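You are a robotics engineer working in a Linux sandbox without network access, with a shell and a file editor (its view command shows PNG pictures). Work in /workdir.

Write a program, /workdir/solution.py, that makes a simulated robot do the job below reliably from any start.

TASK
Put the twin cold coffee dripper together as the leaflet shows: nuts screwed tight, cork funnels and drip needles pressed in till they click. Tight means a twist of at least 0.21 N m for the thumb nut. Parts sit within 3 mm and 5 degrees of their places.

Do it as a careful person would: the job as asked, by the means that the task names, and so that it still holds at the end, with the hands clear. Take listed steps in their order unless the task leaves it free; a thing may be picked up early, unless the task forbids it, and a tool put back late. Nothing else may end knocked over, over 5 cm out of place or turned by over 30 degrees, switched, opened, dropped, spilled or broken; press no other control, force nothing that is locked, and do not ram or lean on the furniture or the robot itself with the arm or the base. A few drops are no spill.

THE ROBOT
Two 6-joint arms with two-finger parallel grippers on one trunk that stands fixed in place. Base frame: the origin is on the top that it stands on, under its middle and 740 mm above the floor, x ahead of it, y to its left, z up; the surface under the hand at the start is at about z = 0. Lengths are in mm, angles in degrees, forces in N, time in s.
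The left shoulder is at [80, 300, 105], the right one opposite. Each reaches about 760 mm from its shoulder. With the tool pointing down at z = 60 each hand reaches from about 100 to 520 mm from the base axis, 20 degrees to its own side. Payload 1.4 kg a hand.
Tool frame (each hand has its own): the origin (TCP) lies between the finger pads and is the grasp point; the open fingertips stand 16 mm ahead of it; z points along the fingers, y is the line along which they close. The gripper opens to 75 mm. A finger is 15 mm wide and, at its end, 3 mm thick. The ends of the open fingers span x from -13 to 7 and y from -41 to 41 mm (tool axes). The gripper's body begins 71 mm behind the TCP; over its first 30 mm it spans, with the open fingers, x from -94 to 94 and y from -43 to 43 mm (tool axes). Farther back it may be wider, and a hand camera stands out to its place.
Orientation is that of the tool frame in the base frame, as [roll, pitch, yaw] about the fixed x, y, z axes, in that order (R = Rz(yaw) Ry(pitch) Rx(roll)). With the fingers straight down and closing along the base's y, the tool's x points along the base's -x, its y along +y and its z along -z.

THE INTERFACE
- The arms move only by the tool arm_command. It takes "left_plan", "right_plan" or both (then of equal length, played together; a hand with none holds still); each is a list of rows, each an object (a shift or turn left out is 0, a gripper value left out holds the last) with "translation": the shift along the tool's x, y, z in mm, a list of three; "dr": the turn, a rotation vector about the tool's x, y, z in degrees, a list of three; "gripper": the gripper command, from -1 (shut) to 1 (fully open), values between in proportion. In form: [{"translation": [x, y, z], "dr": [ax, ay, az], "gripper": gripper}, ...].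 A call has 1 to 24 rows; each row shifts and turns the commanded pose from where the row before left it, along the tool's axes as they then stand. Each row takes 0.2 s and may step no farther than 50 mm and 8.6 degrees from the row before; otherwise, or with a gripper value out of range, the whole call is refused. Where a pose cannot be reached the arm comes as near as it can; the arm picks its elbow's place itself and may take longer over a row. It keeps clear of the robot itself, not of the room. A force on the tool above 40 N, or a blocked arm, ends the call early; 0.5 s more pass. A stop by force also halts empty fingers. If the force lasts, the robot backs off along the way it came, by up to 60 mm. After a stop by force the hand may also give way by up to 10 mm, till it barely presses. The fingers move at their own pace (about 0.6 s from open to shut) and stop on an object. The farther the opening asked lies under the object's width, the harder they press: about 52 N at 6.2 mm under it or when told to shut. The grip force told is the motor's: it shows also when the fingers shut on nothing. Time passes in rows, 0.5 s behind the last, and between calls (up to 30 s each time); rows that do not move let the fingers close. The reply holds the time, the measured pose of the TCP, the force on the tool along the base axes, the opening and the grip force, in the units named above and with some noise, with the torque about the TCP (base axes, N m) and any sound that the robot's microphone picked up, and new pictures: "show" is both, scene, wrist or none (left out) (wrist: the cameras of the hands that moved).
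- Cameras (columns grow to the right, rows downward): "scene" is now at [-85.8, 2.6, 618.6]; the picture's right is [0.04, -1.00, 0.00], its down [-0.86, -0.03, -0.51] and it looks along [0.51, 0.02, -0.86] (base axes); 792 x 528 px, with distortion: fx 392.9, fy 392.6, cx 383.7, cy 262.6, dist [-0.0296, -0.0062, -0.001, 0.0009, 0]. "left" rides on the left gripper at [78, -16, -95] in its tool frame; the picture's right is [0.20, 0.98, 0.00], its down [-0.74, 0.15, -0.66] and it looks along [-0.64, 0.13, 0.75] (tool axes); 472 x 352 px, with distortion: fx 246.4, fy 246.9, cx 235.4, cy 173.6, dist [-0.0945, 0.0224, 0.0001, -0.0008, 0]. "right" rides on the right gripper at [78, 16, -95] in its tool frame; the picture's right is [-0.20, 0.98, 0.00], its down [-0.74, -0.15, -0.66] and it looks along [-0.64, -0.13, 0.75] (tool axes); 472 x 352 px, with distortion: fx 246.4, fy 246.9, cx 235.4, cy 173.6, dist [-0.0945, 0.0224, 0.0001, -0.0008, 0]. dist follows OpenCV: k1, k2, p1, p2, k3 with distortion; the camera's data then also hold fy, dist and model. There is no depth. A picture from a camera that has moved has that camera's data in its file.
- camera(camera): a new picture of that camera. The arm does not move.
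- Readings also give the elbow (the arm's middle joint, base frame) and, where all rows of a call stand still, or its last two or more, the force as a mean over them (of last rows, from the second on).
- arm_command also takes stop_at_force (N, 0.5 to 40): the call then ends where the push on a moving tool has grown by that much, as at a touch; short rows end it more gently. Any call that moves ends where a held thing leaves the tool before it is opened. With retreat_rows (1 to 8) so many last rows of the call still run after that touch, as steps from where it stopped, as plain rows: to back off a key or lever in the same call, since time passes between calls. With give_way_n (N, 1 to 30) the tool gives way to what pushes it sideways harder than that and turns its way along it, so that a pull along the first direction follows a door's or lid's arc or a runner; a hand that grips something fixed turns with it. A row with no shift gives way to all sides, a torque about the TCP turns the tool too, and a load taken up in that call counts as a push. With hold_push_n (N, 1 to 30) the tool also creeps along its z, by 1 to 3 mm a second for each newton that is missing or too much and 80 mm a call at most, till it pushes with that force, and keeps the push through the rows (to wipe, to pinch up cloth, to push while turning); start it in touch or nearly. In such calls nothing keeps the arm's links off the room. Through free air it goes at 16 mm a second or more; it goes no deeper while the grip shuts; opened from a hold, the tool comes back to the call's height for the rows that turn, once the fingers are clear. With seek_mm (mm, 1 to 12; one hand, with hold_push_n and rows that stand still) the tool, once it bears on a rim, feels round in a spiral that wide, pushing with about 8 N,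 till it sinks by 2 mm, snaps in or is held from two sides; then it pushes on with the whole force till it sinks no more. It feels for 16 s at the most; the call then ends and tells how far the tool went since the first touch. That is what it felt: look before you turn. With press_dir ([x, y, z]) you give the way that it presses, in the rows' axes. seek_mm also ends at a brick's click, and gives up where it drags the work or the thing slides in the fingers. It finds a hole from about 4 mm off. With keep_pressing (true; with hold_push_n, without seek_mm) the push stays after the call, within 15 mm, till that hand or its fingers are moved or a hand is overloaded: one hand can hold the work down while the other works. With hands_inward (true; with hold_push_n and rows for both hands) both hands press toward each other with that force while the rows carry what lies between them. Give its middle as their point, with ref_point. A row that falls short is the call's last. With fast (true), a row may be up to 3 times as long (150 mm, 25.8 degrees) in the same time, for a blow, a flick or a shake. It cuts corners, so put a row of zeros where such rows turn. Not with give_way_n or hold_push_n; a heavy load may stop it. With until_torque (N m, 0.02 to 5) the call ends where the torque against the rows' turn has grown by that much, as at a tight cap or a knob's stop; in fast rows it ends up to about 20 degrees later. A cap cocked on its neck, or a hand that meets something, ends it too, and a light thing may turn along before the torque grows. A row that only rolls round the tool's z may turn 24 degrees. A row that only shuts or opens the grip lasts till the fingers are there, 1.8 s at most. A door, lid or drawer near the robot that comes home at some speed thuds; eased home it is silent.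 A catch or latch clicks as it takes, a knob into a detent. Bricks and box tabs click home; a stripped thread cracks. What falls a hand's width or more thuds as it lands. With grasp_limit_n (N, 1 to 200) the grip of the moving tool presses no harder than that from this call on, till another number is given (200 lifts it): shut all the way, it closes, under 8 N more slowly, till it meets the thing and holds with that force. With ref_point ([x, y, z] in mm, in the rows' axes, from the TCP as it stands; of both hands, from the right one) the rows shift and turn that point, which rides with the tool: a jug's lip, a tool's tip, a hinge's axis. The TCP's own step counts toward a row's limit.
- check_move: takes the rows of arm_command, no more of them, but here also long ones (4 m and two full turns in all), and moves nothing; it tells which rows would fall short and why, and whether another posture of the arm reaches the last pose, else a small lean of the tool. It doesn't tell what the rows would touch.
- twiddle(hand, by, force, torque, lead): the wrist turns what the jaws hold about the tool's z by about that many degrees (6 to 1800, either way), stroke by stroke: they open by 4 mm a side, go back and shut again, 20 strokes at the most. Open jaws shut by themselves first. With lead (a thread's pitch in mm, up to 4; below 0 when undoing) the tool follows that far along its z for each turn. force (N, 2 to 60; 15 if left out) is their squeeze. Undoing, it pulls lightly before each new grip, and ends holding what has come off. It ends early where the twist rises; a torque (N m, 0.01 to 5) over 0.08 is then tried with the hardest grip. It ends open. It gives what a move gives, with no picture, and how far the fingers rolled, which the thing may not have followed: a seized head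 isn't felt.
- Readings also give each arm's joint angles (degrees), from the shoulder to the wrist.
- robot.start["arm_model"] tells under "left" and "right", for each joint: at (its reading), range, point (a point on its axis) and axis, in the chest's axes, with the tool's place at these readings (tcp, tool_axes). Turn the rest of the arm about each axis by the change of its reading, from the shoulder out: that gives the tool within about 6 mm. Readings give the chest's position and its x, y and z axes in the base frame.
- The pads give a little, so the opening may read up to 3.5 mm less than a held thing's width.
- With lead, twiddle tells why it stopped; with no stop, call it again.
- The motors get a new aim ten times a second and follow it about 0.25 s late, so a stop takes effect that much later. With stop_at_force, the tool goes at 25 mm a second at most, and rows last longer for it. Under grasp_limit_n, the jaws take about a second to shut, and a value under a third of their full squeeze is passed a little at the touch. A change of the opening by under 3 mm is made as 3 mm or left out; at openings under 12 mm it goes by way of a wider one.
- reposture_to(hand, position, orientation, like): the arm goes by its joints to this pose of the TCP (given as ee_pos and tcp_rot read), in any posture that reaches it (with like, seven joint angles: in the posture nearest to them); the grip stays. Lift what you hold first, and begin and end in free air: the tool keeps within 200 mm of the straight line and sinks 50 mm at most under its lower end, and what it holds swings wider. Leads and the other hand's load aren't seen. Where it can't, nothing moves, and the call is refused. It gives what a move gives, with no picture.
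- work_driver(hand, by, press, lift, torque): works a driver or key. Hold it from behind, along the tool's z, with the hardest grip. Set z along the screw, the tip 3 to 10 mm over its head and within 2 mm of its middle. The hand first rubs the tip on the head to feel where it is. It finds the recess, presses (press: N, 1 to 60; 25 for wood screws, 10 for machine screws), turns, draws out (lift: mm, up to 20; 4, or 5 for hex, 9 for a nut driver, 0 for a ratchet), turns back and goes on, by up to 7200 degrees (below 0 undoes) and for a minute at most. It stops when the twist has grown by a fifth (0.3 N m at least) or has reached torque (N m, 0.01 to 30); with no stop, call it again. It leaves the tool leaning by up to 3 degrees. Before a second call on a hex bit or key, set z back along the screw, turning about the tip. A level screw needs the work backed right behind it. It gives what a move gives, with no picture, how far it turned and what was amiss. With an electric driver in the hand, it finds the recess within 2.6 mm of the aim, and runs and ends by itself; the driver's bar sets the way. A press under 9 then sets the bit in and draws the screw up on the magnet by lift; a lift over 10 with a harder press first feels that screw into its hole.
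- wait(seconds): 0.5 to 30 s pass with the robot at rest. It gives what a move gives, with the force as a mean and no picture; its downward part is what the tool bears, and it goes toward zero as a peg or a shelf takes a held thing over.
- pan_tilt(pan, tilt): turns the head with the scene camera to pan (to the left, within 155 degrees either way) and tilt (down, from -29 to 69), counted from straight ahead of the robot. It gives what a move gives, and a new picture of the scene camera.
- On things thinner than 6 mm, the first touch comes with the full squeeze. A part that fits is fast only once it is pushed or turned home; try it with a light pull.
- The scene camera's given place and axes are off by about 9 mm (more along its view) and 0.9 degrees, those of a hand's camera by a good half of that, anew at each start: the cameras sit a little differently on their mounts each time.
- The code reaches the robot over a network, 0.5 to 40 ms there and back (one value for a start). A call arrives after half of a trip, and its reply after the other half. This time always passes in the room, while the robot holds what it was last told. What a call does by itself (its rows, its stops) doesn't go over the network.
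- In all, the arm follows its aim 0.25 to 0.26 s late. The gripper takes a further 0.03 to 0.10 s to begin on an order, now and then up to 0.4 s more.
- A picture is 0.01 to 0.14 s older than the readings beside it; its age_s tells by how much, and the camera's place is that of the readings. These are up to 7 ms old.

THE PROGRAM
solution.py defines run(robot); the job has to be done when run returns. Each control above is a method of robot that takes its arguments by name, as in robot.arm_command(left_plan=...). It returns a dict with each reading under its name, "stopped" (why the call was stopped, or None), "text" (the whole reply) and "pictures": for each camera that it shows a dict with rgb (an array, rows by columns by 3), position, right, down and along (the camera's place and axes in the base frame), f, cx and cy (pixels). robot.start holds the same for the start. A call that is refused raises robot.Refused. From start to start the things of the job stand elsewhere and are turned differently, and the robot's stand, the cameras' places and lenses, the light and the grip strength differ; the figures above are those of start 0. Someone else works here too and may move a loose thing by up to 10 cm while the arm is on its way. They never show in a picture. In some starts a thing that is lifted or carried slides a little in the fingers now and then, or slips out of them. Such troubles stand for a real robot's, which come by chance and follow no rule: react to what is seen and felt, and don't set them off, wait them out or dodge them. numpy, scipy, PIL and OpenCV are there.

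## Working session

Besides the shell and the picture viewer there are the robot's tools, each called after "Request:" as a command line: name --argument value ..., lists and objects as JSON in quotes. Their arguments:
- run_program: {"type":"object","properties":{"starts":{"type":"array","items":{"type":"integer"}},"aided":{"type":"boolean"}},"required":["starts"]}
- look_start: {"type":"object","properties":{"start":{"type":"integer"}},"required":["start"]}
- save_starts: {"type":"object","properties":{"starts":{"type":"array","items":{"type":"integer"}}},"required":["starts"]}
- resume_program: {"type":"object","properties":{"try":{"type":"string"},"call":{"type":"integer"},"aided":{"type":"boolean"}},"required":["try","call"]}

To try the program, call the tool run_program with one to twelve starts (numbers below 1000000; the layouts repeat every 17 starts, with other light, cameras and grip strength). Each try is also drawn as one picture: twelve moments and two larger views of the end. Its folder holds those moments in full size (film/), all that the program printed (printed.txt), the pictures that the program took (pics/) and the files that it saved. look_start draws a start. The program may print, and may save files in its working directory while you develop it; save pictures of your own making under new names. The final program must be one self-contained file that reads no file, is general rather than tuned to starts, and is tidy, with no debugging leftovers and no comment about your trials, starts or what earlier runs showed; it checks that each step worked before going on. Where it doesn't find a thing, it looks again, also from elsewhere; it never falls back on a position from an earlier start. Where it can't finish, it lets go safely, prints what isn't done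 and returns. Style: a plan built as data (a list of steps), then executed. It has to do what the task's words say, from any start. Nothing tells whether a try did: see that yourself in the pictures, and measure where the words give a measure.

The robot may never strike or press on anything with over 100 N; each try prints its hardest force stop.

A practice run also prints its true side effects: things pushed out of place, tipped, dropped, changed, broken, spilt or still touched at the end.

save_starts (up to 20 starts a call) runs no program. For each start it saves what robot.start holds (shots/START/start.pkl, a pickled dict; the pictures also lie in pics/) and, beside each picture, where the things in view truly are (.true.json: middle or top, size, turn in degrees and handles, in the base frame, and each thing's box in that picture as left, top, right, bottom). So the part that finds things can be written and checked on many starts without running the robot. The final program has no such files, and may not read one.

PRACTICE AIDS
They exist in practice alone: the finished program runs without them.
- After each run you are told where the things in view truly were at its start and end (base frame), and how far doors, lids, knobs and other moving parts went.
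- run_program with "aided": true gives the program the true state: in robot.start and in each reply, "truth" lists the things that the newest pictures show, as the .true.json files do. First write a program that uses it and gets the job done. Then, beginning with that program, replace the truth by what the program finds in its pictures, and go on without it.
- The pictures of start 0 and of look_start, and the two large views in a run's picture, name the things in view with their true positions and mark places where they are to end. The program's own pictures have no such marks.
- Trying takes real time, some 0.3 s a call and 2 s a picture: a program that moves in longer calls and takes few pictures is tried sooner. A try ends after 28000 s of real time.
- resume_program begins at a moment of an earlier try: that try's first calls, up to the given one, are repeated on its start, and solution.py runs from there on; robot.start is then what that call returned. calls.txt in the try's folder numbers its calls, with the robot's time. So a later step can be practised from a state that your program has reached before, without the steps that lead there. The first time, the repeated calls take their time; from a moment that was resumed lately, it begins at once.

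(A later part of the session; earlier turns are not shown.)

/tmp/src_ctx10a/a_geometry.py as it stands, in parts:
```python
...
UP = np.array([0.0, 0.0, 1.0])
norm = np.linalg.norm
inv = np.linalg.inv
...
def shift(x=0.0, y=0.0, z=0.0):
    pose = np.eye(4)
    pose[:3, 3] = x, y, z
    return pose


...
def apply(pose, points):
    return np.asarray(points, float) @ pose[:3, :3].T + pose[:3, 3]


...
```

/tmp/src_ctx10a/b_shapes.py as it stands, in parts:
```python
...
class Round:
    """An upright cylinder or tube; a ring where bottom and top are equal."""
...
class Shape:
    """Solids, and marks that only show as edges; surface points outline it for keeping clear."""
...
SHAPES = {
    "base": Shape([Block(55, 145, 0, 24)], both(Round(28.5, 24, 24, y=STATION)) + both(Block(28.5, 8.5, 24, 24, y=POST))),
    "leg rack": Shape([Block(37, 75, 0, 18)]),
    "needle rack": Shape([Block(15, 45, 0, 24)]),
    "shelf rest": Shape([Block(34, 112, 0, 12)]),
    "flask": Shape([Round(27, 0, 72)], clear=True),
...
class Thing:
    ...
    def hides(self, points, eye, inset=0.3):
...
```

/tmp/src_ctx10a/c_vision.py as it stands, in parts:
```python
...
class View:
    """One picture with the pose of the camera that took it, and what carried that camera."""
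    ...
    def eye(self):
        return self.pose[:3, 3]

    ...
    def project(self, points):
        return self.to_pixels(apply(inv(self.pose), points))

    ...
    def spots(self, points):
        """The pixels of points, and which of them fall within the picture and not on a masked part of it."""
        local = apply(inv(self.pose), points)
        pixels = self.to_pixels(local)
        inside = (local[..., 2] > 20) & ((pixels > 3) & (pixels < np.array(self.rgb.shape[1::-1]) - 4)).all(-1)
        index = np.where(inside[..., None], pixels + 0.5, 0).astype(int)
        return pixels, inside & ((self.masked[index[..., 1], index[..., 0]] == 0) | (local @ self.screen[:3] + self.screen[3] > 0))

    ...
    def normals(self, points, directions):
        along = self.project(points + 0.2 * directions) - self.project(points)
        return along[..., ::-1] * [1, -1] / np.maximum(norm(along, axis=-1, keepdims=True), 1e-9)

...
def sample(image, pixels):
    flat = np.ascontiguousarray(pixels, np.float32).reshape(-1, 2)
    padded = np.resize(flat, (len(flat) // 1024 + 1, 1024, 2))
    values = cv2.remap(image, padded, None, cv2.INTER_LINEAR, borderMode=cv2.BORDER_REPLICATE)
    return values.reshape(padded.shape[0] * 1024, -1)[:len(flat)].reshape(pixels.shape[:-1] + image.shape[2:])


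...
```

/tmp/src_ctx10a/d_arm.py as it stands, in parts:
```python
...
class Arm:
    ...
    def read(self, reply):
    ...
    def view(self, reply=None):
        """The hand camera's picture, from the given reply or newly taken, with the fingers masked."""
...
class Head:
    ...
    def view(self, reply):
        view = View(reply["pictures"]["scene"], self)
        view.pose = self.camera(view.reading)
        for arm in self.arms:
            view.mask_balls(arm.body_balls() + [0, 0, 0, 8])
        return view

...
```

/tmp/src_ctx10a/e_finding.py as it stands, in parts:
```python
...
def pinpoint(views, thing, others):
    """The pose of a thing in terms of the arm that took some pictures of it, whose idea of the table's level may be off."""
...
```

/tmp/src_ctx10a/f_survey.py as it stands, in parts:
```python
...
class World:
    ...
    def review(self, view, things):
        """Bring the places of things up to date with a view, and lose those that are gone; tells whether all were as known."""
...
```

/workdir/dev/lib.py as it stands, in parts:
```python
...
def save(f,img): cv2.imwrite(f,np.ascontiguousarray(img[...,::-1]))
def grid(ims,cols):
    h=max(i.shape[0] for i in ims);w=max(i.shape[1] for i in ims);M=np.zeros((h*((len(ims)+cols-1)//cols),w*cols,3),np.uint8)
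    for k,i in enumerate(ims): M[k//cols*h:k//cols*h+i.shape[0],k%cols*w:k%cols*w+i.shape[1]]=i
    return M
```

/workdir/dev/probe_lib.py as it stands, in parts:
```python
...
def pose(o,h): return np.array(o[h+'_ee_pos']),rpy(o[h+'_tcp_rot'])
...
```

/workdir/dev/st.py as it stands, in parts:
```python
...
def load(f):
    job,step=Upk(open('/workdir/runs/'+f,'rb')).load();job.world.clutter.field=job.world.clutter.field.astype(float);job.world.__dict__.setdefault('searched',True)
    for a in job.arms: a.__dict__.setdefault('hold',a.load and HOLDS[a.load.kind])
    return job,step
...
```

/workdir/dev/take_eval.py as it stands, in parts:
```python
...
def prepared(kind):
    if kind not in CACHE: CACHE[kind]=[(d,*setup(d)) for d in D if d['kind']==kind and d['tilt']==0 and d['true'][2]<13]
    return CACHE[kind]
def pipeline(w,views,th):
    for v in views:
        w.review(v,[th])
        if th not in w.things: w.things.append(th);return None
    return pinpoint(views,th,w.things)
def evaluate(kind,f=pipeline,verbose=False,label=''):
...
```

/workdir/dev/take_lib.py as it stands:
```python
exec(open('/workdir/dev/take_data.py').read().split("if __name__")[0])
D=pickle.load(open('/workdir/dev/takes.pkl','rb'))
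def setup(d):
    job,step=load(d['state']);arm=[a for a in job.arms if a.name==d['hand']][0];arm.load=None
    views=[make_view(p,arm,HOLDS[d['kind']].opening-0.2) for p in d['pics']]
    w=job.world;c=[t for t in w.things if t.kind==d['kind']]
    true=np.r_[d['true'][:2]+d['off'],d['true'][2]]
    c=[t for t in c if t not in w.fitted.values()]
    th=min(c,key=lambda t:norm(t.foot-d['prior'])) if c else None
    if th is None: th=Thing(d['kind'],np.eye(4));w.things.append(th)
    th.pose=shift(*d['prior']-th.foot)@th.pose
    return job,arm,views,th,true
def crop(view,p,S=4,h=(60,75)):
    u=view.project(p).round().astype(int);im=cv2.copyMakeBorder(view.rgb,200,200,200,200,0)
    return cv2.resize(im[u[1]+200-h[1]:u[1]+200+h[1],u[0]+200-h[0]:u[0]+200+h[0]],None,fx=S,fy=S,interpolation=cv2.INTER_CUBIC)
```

View /tmp/m.jpg

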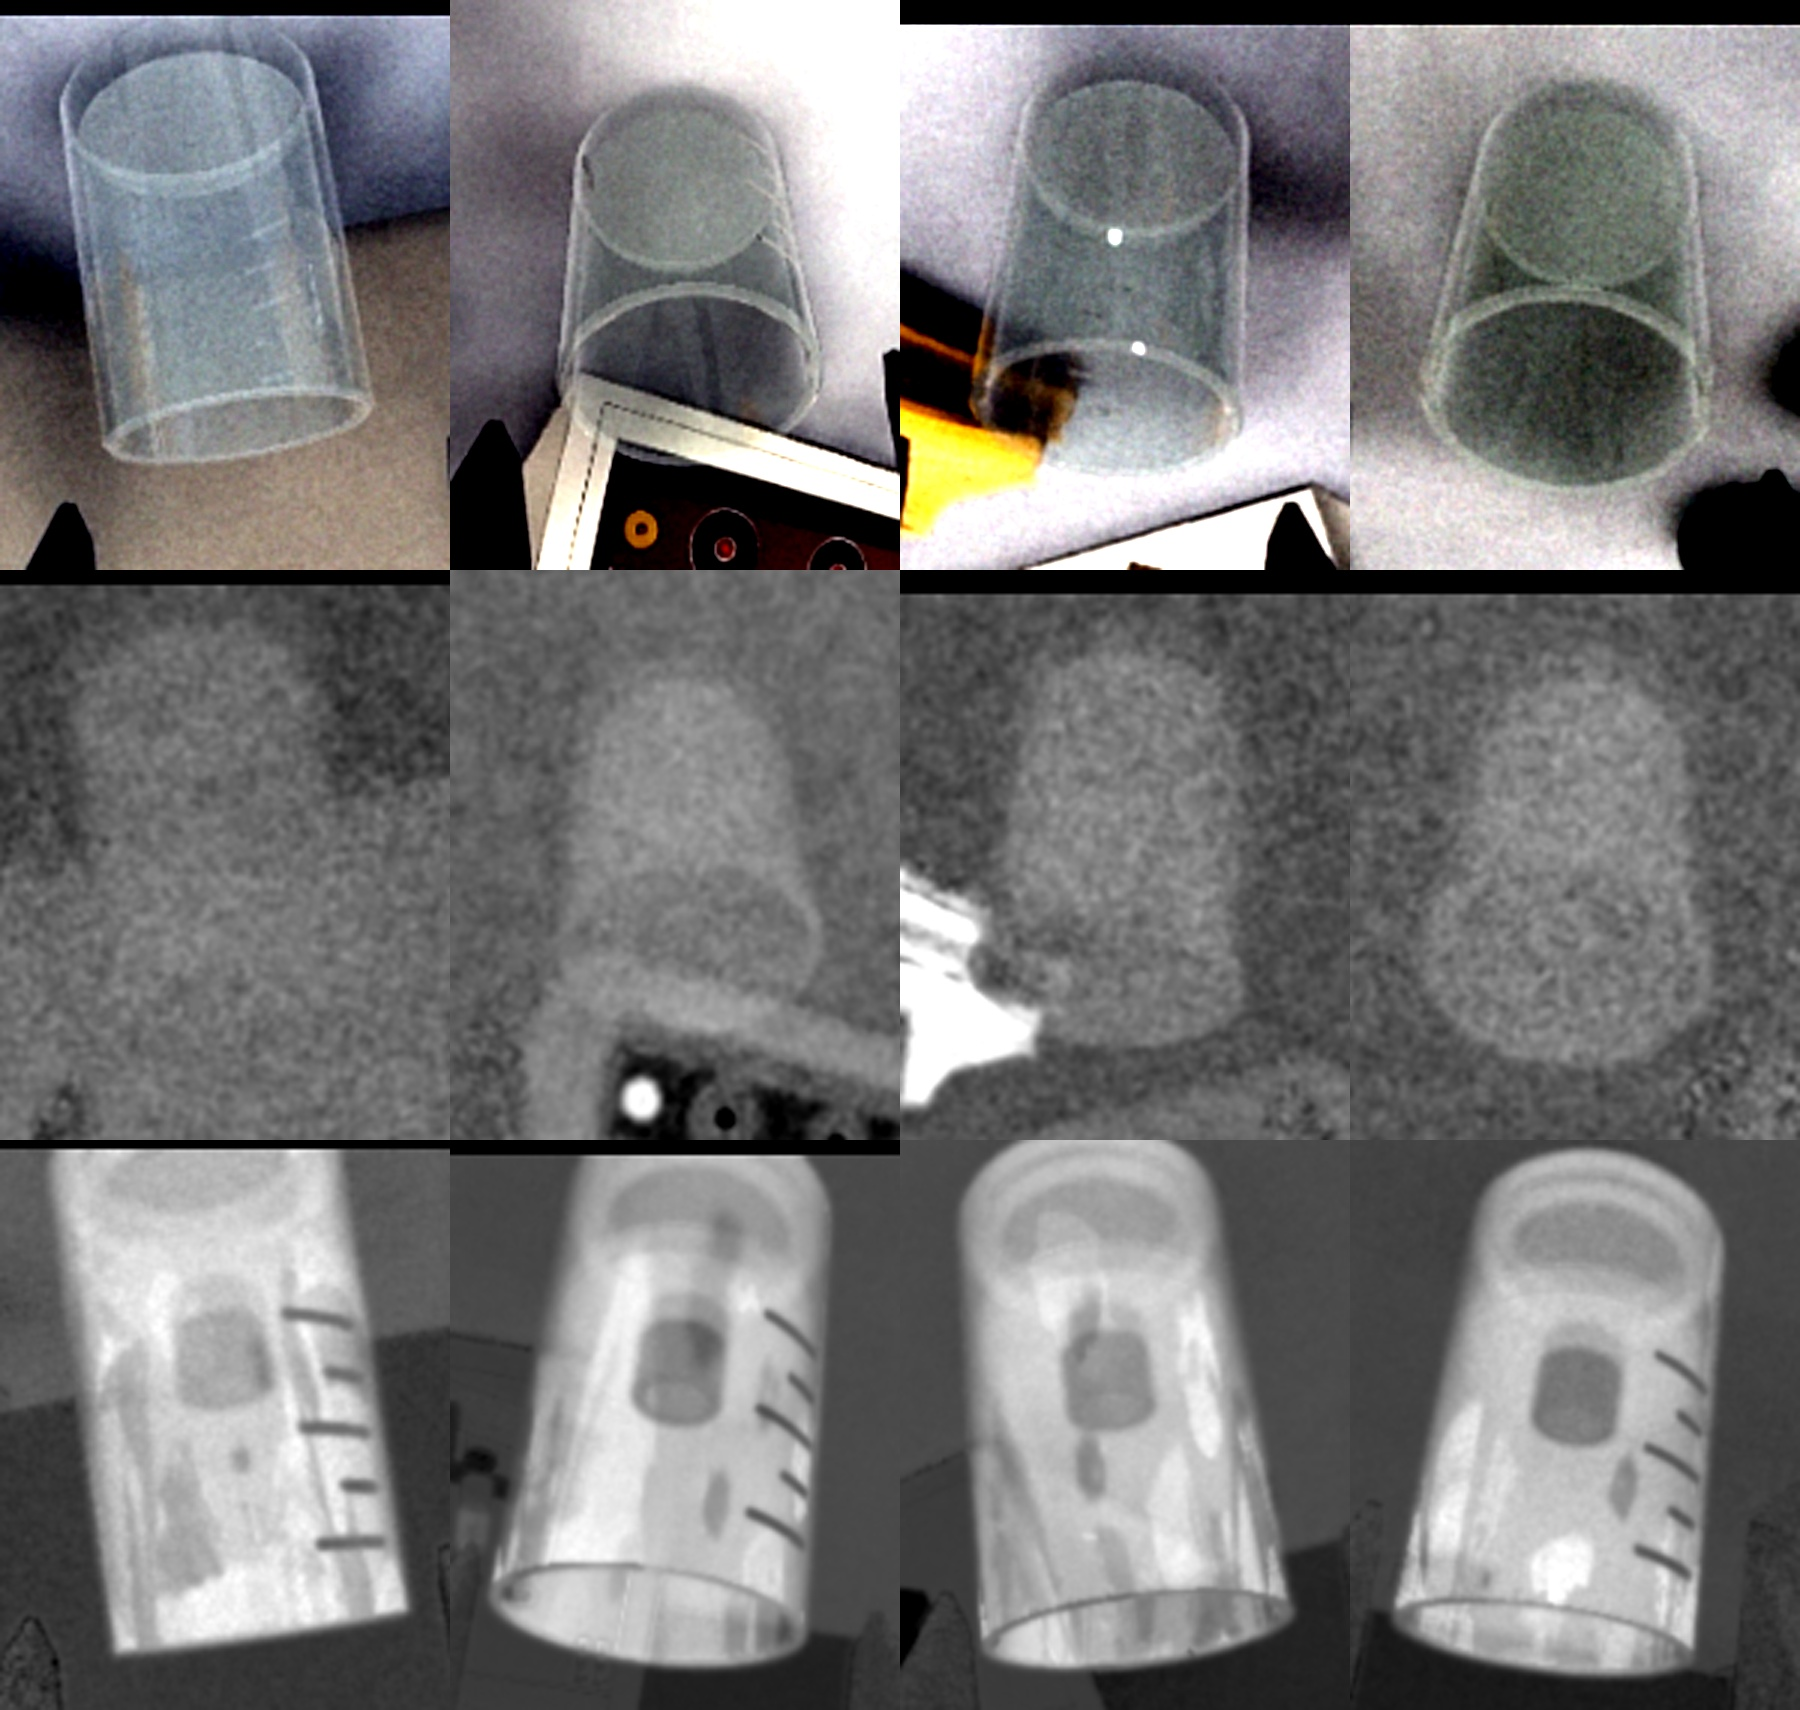

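```bash
cd /workdir; cat > /tmp/b.py <<'E'
exec(open('/workdir/dev/take_eval.py').read().split("if __name__")[0])
from scipy.optimize import minimize
def grad(view):
    if not hasattr(view,'lg'):
        l=cv2.GaussianBlur(20*np.sqrt(view.rgb.astype(np.float32).mean(2)+8),(0,0),0.7)
        view.lg=np.dstack([cv2.Sobel(l,-1,dx,1-dx)/8 for dx in (1,0)])
    return view.lg
def circle(r,z,n=60):
    a=np.linspace(0,2*np.pi,n,endpoint=False);return np.c_[r*np.cos(a),r*np.sin(a),0*a+z],np.c_[-np.sin(a),np.cos(a),0*a]
def resp(view,foot,r,z):
    P,T=circle(r,z);P=P+foot;N=view.normals(P,T);px,sh=view.spots(P);c=view.project(foot+UP*z)
    N=N*np.sign(((c-px)*N).sum(1))[:,None]
    return sh*np.clip((sample(grad(view),px)*N).sum(1),-2,2)
def score(views,foot,R):
    return sum(s*resp(v,foot,r,z).sum() for v in views for r,z,s in R)
RINGS=[(24.5,3,1),(27,72,1),(24.5,72,-1)]
def fit(views,foot,R=RINGS):
    s=(foot-views[1].eye)*[1,1,0];s/=norm(s);t=np.cross(UP,s)
    f=lambda x:-score(views,foot+x[0]*s+x[1]*t+x[2]*UP,R)+1.5*(x[2]/1.2)**2
    G=[np.array([a,b,c]) for a in np.arange(-7,7.1,1) for b in (-3,-1.5,0,1.5,3) for c in (-1.5,0,1.5)]
    x=min(G,key=f);o=minimize(f,x,method='Nelder-Mead',options=dict(initial_simplex=x+np.vstack([np.zeros(3),np.eye(3)*.6]),xatol=.05,fatol=.1))
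    return foot+o.x[0]*s+o.x[1]*t+o.x[2]*UP,-o.fun
S=[]
def pipe(w,views,th):
    d=[x for x in prepared('flask') if x[4] is th][0];foot,sc=fit(views,d[5]*[1,1,0]);S.append((views,foot,sc));return shift(*foot)
evaluate('flask',pipe,True)
print(np.array([s[2] for s in S]).round())
for z in (-2,0,1.5,3,4.5,6,69,70.5,72,73.5,75):
    print(z,np.array([np.mean([resp(vs[1],f,r,z).mean() for vs,f,_ in S]) for r in np.arange(22,29.1,.5)]))
E
time python3 /tmp/b.py
```

```text
   039_start0/state_34.pkl 22.0 prior [ 4.64 -2.31] now [ 5.43 -2.45 -3.12] logged [ 2.8  -2.55 -0.5 ]
   039_start1/state_35.pkl 15.0 prior [-1.04  1.15] now [ 3.84  2.49 -1.38] logged [ 4.64  3.82 -2.  ]
   039_start2/state_41.pkl 22.0 prior [0.52 0.62] now [ 5.93  0.72 -3.83] logged [ 6.59  0.02 -2.3 ]
   039_start2/state_58.pkl 45.0 prior [-1.92 -1.94] now [ 3.07 -1.66 -3.11] logged [-0.73 -1.96 -1.8 ]
   039_start3/state_37.pkl 30.0 prior [ 1.39 -0.21] now [ 4.9  -1.36 -2.89] logged [ 6.33 -1.32 -1.3 ]
   039_start4/state_35.pkl 22.0 prior [2.33 0.61] now [ 6.73 -0.07 -3.45] logged [ 6.98 -0.32 -2.5 ]
   039_start5/state_21.pkl 15.0 prior [3.1  0.56] now [ 7.78  1.67 -0.67] logged [ 3.04  0.96 -0.4 ]
   039_start5/state_39.pkl 15.0 prior [-0.66 -1.04] now [ 7.64  1.38 -3.22] logged [ 1.52  2.02 -0.2 ]
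   039_start6/state_21.pkl 15.0 prior [ 4.22 -5.13] now [ 5.28 -1.37 -0.06] logged [ 3.48 -2.68  0.6 ]
   039_start6/state_34.pkl 30.0 prior [ 0.44 -0.03] now [ 5.93  2.61 -1.66] logged [ 4.95  1.71 -1.4 ]
   039_start7/state_27.pkl 15.0 prior [4.16 0.53] now [ 3.53 -0.36  1.34] logged [3.69 1.22 0.3 ]
   039_start7/state_42.pkl 22.0 prior [-0.27 -1.48] now [ 5.06 -2.41 -1.83] logged [ 5.59 -1.6  -1.3 ]
   043_start0/state_35.pkl 15.0 prior [-3.96 -1.96] now [ 3.77 -2.71 -2.31] logged [ 1.04 -3.14  0.2 ]
   043_start10/state_21.pkl 15.0 prior [-0.12  0.66] now [ 2.86  4.13 -1.32] logged [-0.81  3.98  1.5 ]
   043_start10/state_38.pkl 15.0 prior [ 0.22 -0.32] now [ 4.4  -1.09 -1.17] logged [ 4.03 -2.62 -0.7 ]
   043_start11/state_21.pkl 15.0 prior [-0.9  -0.17] now [ 1.37  2.65 -2.11] logged [ 0.48  1.44 -1.2 ]
   043_start11/state_36.pkl 15.0 prior [0.66 0.39] now [ 4.5   1.14 -3.35] logged [ 2.35  0.37 -1.8 ]
   043_start12/state_23.pkl 15.0 prior [-0.41  3.15] now [ 2.52  2.94 -3.73] logged [0.1  2.46 0.2 ]
   043_start12/state_37.pkl 30.0 prior [1.35 1.42] now [ 5.9   3.22 -3.59] logged [ 3.99  3.29 -1.7 ]
   043_start13/state_20.pkl 15.0 prior [-3.13  4.44] now [0.34 3.4  1.9 ] logged [-0.81  5.58 -0.5 ]
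   043_start13/state_34.pkl 15.0 prior [ 3.35 -1.3 ] now [ 4.37 -0.18 -0.82] logged [ 3.41 -1.09 -0.2 ]
   043_start14/state_24.pkl 15.0 prior [ 2.2  -2.15] now [ 4.55 -0.64 -1.18] logged [ 5.23 -0.79 -1.8 ]
   043_start14/state_39.pkl 15.0 prior [-0.83 -0.66] now [ 2.81  1.62 -1.72] logged [ 4.78  0.58 -2.7 ]
   043_start15/state_22.pkl 15.0 prior [-0.54  1.09] now [ 3.66  1.76 -2.51] logged [ 2.99  2.33 -1.5 ]
   043_start15/state_37.pkl 30.0 prior [ 2.46 -0.9 ] now [5.35 0.05 1.32] logged [ 7.09 -1.62  1.2 ]
   043_start16/state_20.pkl 15.0 prior [ 0.16 -1.4 ] now [ 5.74  0.06 -1.08] logged [ 5.6  -0.78 -0.4 ]
   043_start16/state_35.pkl 30.0 prior [ 0.86 -0.79] now [ 5.97  1.13 -2.34] logged [ 5.33  3.42 -1.8 ]
   043_start2/state_34.pkl 22.0 prior [0.24 0.58] now [ 5.97 -0.65 -2.48] logged [ 5.08 -0.5  -0.3 ]
   043_start5/state_21.pkl 15.0 prior [ 2.35 -0.86] now [ 7.2  -1.49 -1.06] logged [ 7.89  1.73 -2.6 ]
   043_start8/state_22.pkl 15.0 prior [0.77 0.6 ] now [ 4.    1.36 -3.01] logged [ 2.61  0.96 -2.2 ]
   043_start9/state_23.pkl 15.0 prior [ 0.06 -0.3 ] now [ 5.47  0.83 -3.83] logged [ 4.62  1.76 -2.1 ]
   043_start9/state_37.pkl 15.0 prior [-0.12 -0.1 ] now [ 5.22  4.05 -4.44] logged [-0.35  3.23 -1.7 ]
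   047_start17/state_21.pkl 15.0 prior [0.68 1.55] now [ 5.34  1.55 -1.52] logged [ 5.33  1.8  -0.8 ]
   047_start17/state_37.pkl 15.0 prior [-2.54 -1.63] now [ 6.01 -2.45 -2.08] logged [ 6.38 -2.51 -2.  ]
   047_start18/state_22.pkl 15.0 prior [ 0.27 -0.6 ] now [3.61 2.77 1.75] logged [ 7.67  2.31 -0.5 ]
   047_start18/state_37.pkl 22.0 prior [10.39  0.57] now [ 5.99  2.95 -0.8 ] logged [ 8.95  3.26 -0.7 ]
   047_start20/state_21.pkl 15.0 prior [-0.17  1.43] now [ 0.8   2.38 -2.52] logged [-0.62  2.25 -1.2 ]
   047_start20/state_35.pkl 38.0 prior [2.66 1.5 ] now [ 4.35 -0.18 -1.49] logged [ 4.69 -0.46 -0.1 ]
   047_start22/state_41.pkl 15.0 prior [ 1.3  -0.88] now [ 4.23 -0.46 -1.32] logged [ 6.75 -1.09 -2.5 ]
   047_start23/state_20.pkl 15.0 prior [ 0.62 -3.65] now [ 3.14 -2.99 -0.76] logged [ 1.73 -4.24  0.3 ]
   047_start23/state_36.pkl 15.0 prior [ 1.92 -0.34] now [ 3.67  0.63 -2.59] logged [ 1.17  0.03 -1.1 ]
   047_start23/state_52.pkl 38.0 prior [4.78 1.28] now [ 5.83  1.   -1.44] logged [2.1  2.13 0.6 ]
   047_start23/state_58.pkl 45.0 prior [2.99 2.82] now [ 5.45 -0.62 -0.06] logged [ 9.31  0.55 -0.4 ]
   047_start23/state_66.pkl 22.0 prior [ 1.44 -0.82] now [ 3.58  1.15 -0.98] logged [ 2.18  0.65 -0.7 ]
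   047_start23/state_73.pkl 22.0 prior [ 1.97 -1.89] now [ 2.72 -2.92  1.69] logged [ 2.55  1.58 -0.6 ]
   047_start23/state_79.pkl 30.0 prior [2.22 1.44] now [ 2.7  -1.94  1.66] logged [ 6.27  0.86 -2.4 ]
   047_start23/state_85.pkl 45.0 prior [2.29 3.28] now [ 4.58 -1.34 -0.11] logged [ 2.23 -1.51  0.8 ]
   047_start24/state_23.pkl 15.0 prior [ 3.99 -0.07] now [ 5.24 -1.34  0.57] logged [ 8.81  0.78 -2.4 ]
   047_start25/state_22.pkl 15.0 prior [1.34 0.05] now [ 6.34  0.47 -2.89] logged [ 3.28 -0.37 -0.7 ]
   047_start26/state_20.pkl 15.0 prior [-0.38 -1.16] now [ 4.23 -0.1  -2.16] logged [ 1.78  0.36 -0.4 ]
flask   n=65 mean [ 3.86  0.29 -1.35] sd [2.01 1.78 1.57] med [ 4.    0.09 -1.44] n>3 9
[195. 257. 199. 165. 242. 345. 258. 248. 195. 236. 136. 216. 135. 222. 166. 296. 176. 308. 177. 287. 203. 147. 225. 267. 114. 139. 241. 232. 245. 196. 245. 157. 203. 322. 141. 201. 242. 183. 274.
 309. 202. 326. 141. 166. 293. 265. 219. 186. 210. 179. 232. 168. 225. 221. 195. 189. 189. 128. 250. 197. 217. 239. 247. 291. 143.]
-2 [-0.23 -0.36 -0.48 -0.6  -0.73 -0.85 -0.97 -1.04 -1.01 -0.82 -0.51 -0.16  0.08  0.17  0.19]
0 [-0.11 -0.22 -0.39 -0.6  -0.82 -0.98 -1.03 -0.93 -0.71 -0.4  -0.08  0.19  0.38  0.39  0.25]
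1.5 [-0.18 -0.25 -0.38 -0.54 -0.65 -0.69 -0.61 -0.46 -0.3  -0.12  0.05  0.18  0.22  0.16  0.03]
3 [-0.29 -0.26 -0.22 -0.19 -0.15 -0.11 -0.12 -0.13 -0.11 -0.08 -0.06 -0.07 -0.09 -0.14 -0.2 ]
4.5 [-0.24 -0.08  0.09  0.22  0.26  0.25  0.17  0.05 -0.11 -0.23 -0.29 -0.34 -0.37 -0.37 -0.36]
6 [-0.02  0.14  0.29  0.39  0.42  0.37  0.22  0.01 -0.23 -0.4  -0.49 -0.51 -0.49 -0.47 -0.45]
69 [-0.74 -0.81 -0.79 -0.66 -0.45 -0.28 -0.19 -0.2  -0.27 -0.35 -0.44 -0.53 -0.57 -0.55 -0.45]
70.5 [-0.68 -0.84 -0.99 -1.1  -1.16 -1.13 -0.9  -0.63 -0.42 -0.27 -0.05  0.11  0.15  0.05 -0.03]
72 [-0.92 -1.07 -1.2  -1.33 -1.46 -1.53 -1.29 -0.89 -0.36  0.18  0.61  0.7   0.64  0.48  0.31]
73.5 [-1.02 -1.06 -1.03 -0.91 -0.73 -0.59 -0.48 -0.4  -0.32 -0.22 -0.05  0.17  0.32  0.31  0.27]
75 [-0.68 -0.57 -0.47 -0.36 -0.26 -0.17 -0.11 -0.14 -0.23 -0.33 -0.38 -0.36 -0.28 -0.14  0.02]
real	0m49.195s
user	0m48.054s
sys	0m1.206s
```

```bash
cd /workdir; cat > /tmp/a.py <<'E'
exec(open('/workdir/dev/take_lib.py').read())
ims=[]
def circle(r,z,n=40):
    a=np.linspace(0,2*np.pi,n,endpoint=False);return np.c_[r*np.cos(a),r*np.sin(a),0*a+z]
for d in [d for d in D if d['kind']=='flask' and d['tilt']==0][5::7][:8]:
    job,arm,views,th,true=setup(d);v=views[1];c=true+UP*th.shape.height*.55
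    im=crop(v,c,3,(75,95));im=np.uint8(np.clip((im-np.median(im,(0,1)))*4+128,0,255));u0=v.project(c).round()-[75,95]
    for P in (circle(27,0),circle(27,72)):
        for u in v.project(P+true): cv2.circle(im,tuple(np.round((u-u0+.5)*3).astype(int)),1,(255,0,0),-1)
    ims.append(im);print(d['true'],d['state'])
save('/tmp/m.jpg',grid(ims,4))
E
python3 /tmp/a.py
```

```text
[ 673. -226.    0.] 039_start2/state_58.pkl
[ 103. -520.    0.] 039_start6/state_21.pkl
[ 292. -273.    0.] 043_start10/state_38.pkl
[321. 595.   0.] 043_start14/state_24.pkl
[ 673. -226.    0.] 043_start2/state_52.pkl
[113. -52.   0.] 047_start17/state_21.pkl
[274. 268.   0.] 047_start21/state_21.pkl
[292. 150.   0.] 047_start23/state_58.pkl
```

View /tmp/m.jpg

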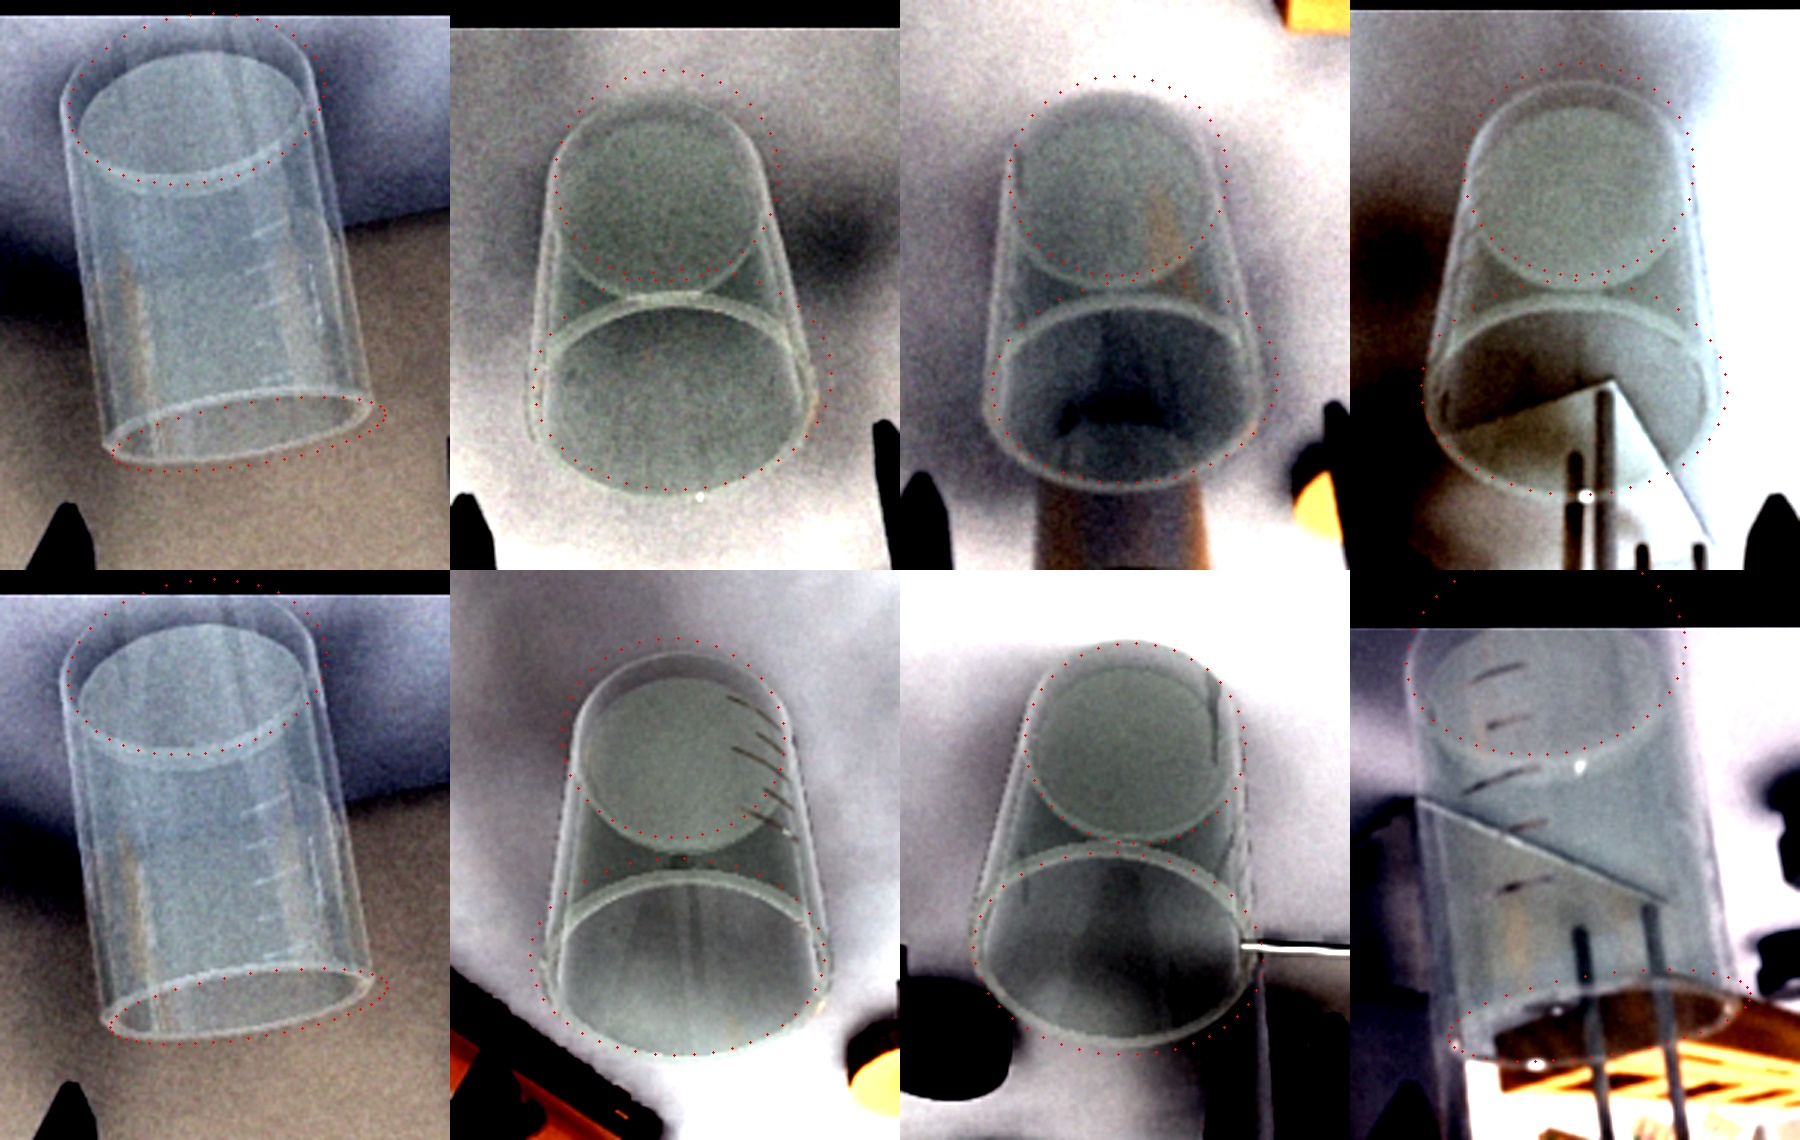

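```bash
cd /workdir; grep -h -A12 "^take flask" runs/04[37]*/log.txt | grep gripped | awk '{print $2}' | sort -n | awk '{a[NR]=$1} END{print a[1],a[int(NR/2)],a[NR]}'; python3 -c "
import json,glob
for t in json.load(open(glob.glob('/workdir/shots/*/pics/*scene*.true.json')[0])) if 0 else []: pass
"; f=$(ls shots/*/pics/*scene*.true.json | head -1); python3 -c "
import json,sys
d=json.load(open('$f'));d=d if isinstance(d,list) else list(d.values())[0]
for t in d: print(str(t)[:260])" | head -20
cat > /tmp/c.py <<'E'
exec(open('/tmp/b.py').read().split("S=[]")[0])
P=prepared('flask');feet=[x[5]*[1,1,0] for x in P]
def scan(zs,rs):
    print('    ',rs)
    for z in zs: print(z,np.array([np.mean([resp(x[3][1],f,r,z).mean() for x,f in zip(P,feet)]) for r in rs]))
def refine(R):
    for i,x in enumerate(P):
        t=x[5]*[1,1,0];f=lambda p:-score(x[3][1:],t+p,R)+1.5*((p/[1.8,1.8,1])**2).sum()
        G=[np.array([a,b,c]) for a in (-3,-1.5,0,1.5,3) for b in (-3,-1.5,0,1.5,3) for c in (-1,0,1)];p=min(G,key=f)
        feet[i]=t+minimize(f,p,method='Nelder-Mead',options=dict(initial_simplex=p+np.vstack([np.zeros(3),np.eye(3)*.6]),xatol=.05,fatol=.1)).x
    E=[]
    for x,f in zip(P,feet):
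        s=(x[5]-x[3][1].eye)*[1,1,0];s/=norm(s);E.append([(f-x[5])@s,(f-x[5])@np.cross(UP,s),f[2]])
    print('mean',np.mean(E,0),'sd',np.std(E,0))
refine([(23,9,1),(26.2,72,1),(23.5,72,-1)])
scan((-2,0,2,4,6,8,10,12,14,69,70.5,72,73.5,75),np.arange(21,28.1,.5))
E
python3 /tmp/c.py
```

```text
  
mean [0.27 0.35 0.77] sd [1.88 1.86 1.05]
     [21.  21.5 22.  22.5 23.  23.5 24.  24.5 25.  25.5 26.  26.5 27.  27.5 28. ]
-2 [-0.42 -0.54 -0.64 -0.73 -0.79 -0.81 -0.77 -0.69 -0.6  -0.52 -0.48 -0.51 -0.54 -0.52 -0.44]
0 [-0.25 -0.38 -0.51 -0.64 -0.76 -0.87 -0.95 -1.   -0.96 -0.84 -0.63 -0.41 -0.2  -0.05  0.05]
2 [-0.04 -0.18 -0.36 -0.56 -0.8  -1.06 -1.28 -1.34 -1.18 -0.73 -0.16  0.29  0.51  0.49  0.32]
4 [-0.03 -0.08 -0.28 -0.57 -0.85 -1.01 -1.   -0.79 -0.49 -0.14  0.22  0.5   0.57  0.4   0.08]
6 [-0.24 -0.14 -0.12 -0.14 -0.19 -0.2  -0.2  -0.15 -0.08  0.02  0.07  0.04 -0.02 -0.1  -0.21]
8 [-0.29 -0.07  0.22  0.44  0.54  0.49  0.32  0.05 -0.19 -0.33 -0.39 -0.43 -0.43 -0.43 -0.43]
10 [ 0.18  0.3   0.38  0.42  0.41  0.31  0.08 -0.18 -0.39 -0.51 -0.51 -0.48 -0.42 -0.42 -0.43]
12 [ 0.33  0.26  0.14 -0.02 -0.19 -0.32 -0.39 -0.38 -0.35 -0.3  -0.26 -0.26 -0.27 -0.33 -0.39]
14 [ 0.05 -0.09 -0.24 -0.37 -0.46 -0.51 -0.51 -0.47 -0.39 -0.26 -0.15 -0.09 -0.09 -0.19 -0.29]
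69 [-0.75 -0.81 -0.75 -0.55 -0.27 -0.01  0.13  0.11 -0.04 -0.26 -0.48 -0.65 -0.72 -0.69 -0.62]
70.5 [-0.59 -0.76 -0.92 -1.   -1.01 -0.87 -0.58 -0.38 -0.33 -0.28 -0.19 -0.1  -0.1  -0.16 -0.21]
72 [-0.68 -0.89 -1.13 -1.36 -1.56 -1.6  -1.35 -1.02 -0.47  0.22  0.65  0.74  0.57  0.36  0.11]
73.5 [-0.94 -1.08 -1.11 -1.07 -0.94 -0.77 -0.63 -0.57 -0.48 -0.27  0.05  0.3   0.31  0.26  0.2 ]
75 [-0.83 -0.75 -0.65 -0.53 -0.41 -0.28 -0.17 -0.21 -0.33 -0.44 -0.46 -0.38 -0.23 -0.05  0.07]Traceback (most recent call last):
  File "<string>", line 4, in <module>
    for t in d: print(str(t)[:260])
             ^
TypeError: 'float' object is not iterable
```

```bash
cd /workdir; grep -h -A22 "^take flask" runs/04[37]*/log.txt | grep gripped | awk '{print $2}' | sort -n | awk '{a[NR]=$1} END{print a[1],a[int(NR/2)],a[NR]}'; cat > /tmp/c.py <<'E'
exec(open('/tmp/b.py').read().split("S=[]")[0])
def edges(self, eye, spacing):
    local_eye = apply(inv(self.pose), eye);out=[]
    for piece in [*self.shape.solids, *self.shape.marks]:
        lines=np.vstack(piece.lines(local_eye, spacing));P=apply(self.pose, lines[:, :3]);T=lines[:, 3:] @ self.pose[:3, :3].T
        k=np.ones(len(P),bool) if self.shape.clear and piece in self.shape.marks else ~self.hides(P,eye)
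        out.append(np.c_[P,T][k])
    out=np.vstack(out);return out[:,:3],out[:,3:]
Thing.edges=edges
suit=View.suited_to
def plain(w,views,th):
    for v in views:
        w.review(v,[th])
        if th not in w.things: w.things.append(th);return None
    View.suited_to=lambda s,k:s
    p=pinpoint(views,th,w.things);View.suited_to=suit;return p
R5=[(26.4,72.5,1),(23.3,72.5,-1),(24.4,2.8,-1),(27,3.5,1),(23.1,9.3,1)]
def signed(w,views,th):
    p=pipeline(w,views,th)
    return None if p is None else shift(*fit(views,p[:3,3]*[1,1,0],R5)[0])
part=sys.argv[1]
if part=='a':
  for name,sh in {'26':Shape([Round(26.3,2.5,72.5)],clear=True),'bore':Shape([Round(26.3,2.5,72.5,23.3)],clear=True),'bore+floor':Shape([Round(26.3,2.5,72.5,23.3)],[Round(23.1,9.3,9.3)],clear=True)}.items():
    SHAPES['flask']=sh;evaluate('flask',label=name);evaluate('flask',plain,label=name+' plain')
else:
  for name,sh in {'bore+floor+foot':Shape([Round(26.3,2.5,72.5,23.3)],[Round(23.1,9.3,9.3),Round(24.4,2.8,2.8)],clear=True),'25':Shape([Round(25,2.5,72.5)],clear=True)}.items():
    SHAPES['flask']=sh;evaluate('flask',label=name);evaluate('flask',plain,label=name+' plain')
  evaluate('flask',signed,True,label='signed')
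E
export OMP_NUM_THREADS=1 OPENBLAS_NUM_THREADS=1; python3 /tmp/c.py a > /tmp/e1.txt & python3 /tmp/c.py b; wait; cat /tmp/e1.txt
```

```text
52.6 53.3 53.7
  lost 043_start10/state_38.pkl
  lost 047_start18/state_22.pkl
  lost 047_start20/state_35.pkl
flask  bore+floor+foot n=62 mean [-0.65  0.29  1.2 ] sd [2.04 2.03 0.9 ] med [-0.84  0.03  1.18] n>3 10
  lost 043_start10/state_38.pkl
  lost 047_start18/state_22.pkl
  lost 047_start20/state_35.pkl
flask  bore+floor+foot plain n=62 mean [-0.62  0.31  1.08] sd [2.11 2.04 0.97] med [-0.82  0.07  1.19] n>3 10
flask  25 n=65 mean [-0.7   0.18  2.05] sd [2.52 2.19 1.2 ] med [-0.84  0.41  2.16] n>3 12
flask  25 plain n=65 mean [-0.45  0.21  0.85] sd [2.43 2.25 1.06] med [-0.62  0.33  0.91] n>3 14
   039_start2/state_58.pkl 45.0 prior [-1.92 -1.94] now [-1.95 -1.91 -2.26] logged [-0.73 -1.96 -1.8 ]
   039_start4/state_21.pkl 15.0 prior [-1.98  0.11] now [-3.52 -0.92 -1.22] logged [-3.05 -1.18 -1.6 ]
   039_start5/state_21.pkl 15.0 prior [3.1  0.56] now [3.57 0.22 0.56] logged [ 3.04  0.96 -0.4 ]
   039_start6/state_21.pkl 15.0 prior [ 4.22 -5.13] now [ 3.83 -2.48  1.24] logged [ 3.48 -2.68  0.6 ]
   039_start6/state_34.pkl 30.0 prior [ 0.44 -0.03] now [-1.67  3.13  1.7 ] logged [ 4.95  1.71 -1.4 ]
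   043_start10/state_21.pkl 15.0 prior [-0.12  0.66] now [-0.88  3.61  1.55] logged [-0.81  3.98  1.5 ]
   043_start11/state_21.pkl 15.0 prior [-0.9  -0.17] now [-3.54  1.16  1.04] logged [ 0.48  1.44 -1.2 ]
   043_start13/state_20.pkl 15.0 prior [-3.13  4.44] now [-1.78  5.84 -0.2 ] logged [-0.81  5.58 -0.5 ]
   043_start15/state_22.pkl 15.0 prior [-0.54  1.09] now [-2.13  2.52  1.82] logged [ 2.99  2.33 -1.5 ]
   043_start15/state_37.pkl 30.0 prior [ 2.46 -0.9 ] now [ 2.47 -0.43  2.51] logged [ 7.09 -1.62  1.2 ]
   043_start16/state_35.pkl 30.0 prior [ 0.86 -0.79] now [-0.58  5.06  1.49] logged [ 5.33  3.42 -1.8 ]
   043_start2/state_34.pkl 22.0 prior [0.24 0.58] now [-2.55 -0.2   4.44] logged [ 5.08 -0.5  -0.3 ]
   043_start5/state_21.pkl 15.0 prior [ 2.35 -0.86] now [ 5.4  -0.06 -1.62] logged [ 7.89  1.73 -2.6 ]
   043_start9/state_37.pkl 15.0 prior [-0.12 -0.1 ] now [-0.78  3.91  0.16] logged [-0.35  3.23 -1.7 ]
   047_start17/state_37.pkl 15.0 prior [-2.54 -1.63] now [ 1.87 -3.33  1.  ] logged [ 6.38 -2.51 -2.  ]
   047_start18/state_37.pkl 22.0 prior [10.39  0.57] now [2.19 2.45 1.62] logged [ 8.95  3.26 -0.7 ]
   047_start23/state_20.pkl 15.0 prior [ 0.62 -3.65] now [ 0.29 -3.84  1.45] logged [ 1.73 -4.24  0.3 ]
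   047_start24/state_23.pkl 15.0 prior [ 3.99 -0.07] now [ 3.88  0.22 -0.25] logged [ 8.81  0.78 -2.4 ]
   047_start24/state_38.pkl 45.0 prior [-1.85  0.77] now [-3.42  1.26  0.71] logged [ 4.28  0.44 -0.1 ]
flask  signed n=65 mean [0.13 0.39 0.57] sd [1.84 2.04 1.29] med [-0.17  0.34  0.71] n>3 8
flask  26 n=65 mean [ 2.16  0.34 -0.11] sd [3.09 2.03 1.46] med [ 2.65  0.19 -0.3 ] n>3 21
flask  26 plain n=65 mean [ 2.38  0.32 -0.68] sd [2.92 2.05 1.36] med [ 2.85  0.25 -0.59] n>3 18
flask  bore n=65 mean [2.46 0.42 0.3 ] sd [3.99 2.08 1.31] med [1.75 0.24 0.36] n>3 32
flask  bore plain n=65 mean [ 2.38  0.4  -0.05] sd [3.92 2.08 1.38] med [ 2.04  0.29 -0.19] n>3 31
  lost 047_start18/state_22.pkl
  lost 047_start20/state_35.pkl
flask  bore+floor n=63 mean [-0.69  0.37  1.19] sd [1.93 2.06 0.92] med [-0.85  0.19  1.22] n>3 9
  lost 047_start18/state_22.pkl
  lost 047_start20/state_35.pkl
flask  bore+floor plain n=63 mean [-0.61  0.4   1.02] sd [1.9  2.07 0.85] med [-0.62  0.13  1.04] n>3 9
```

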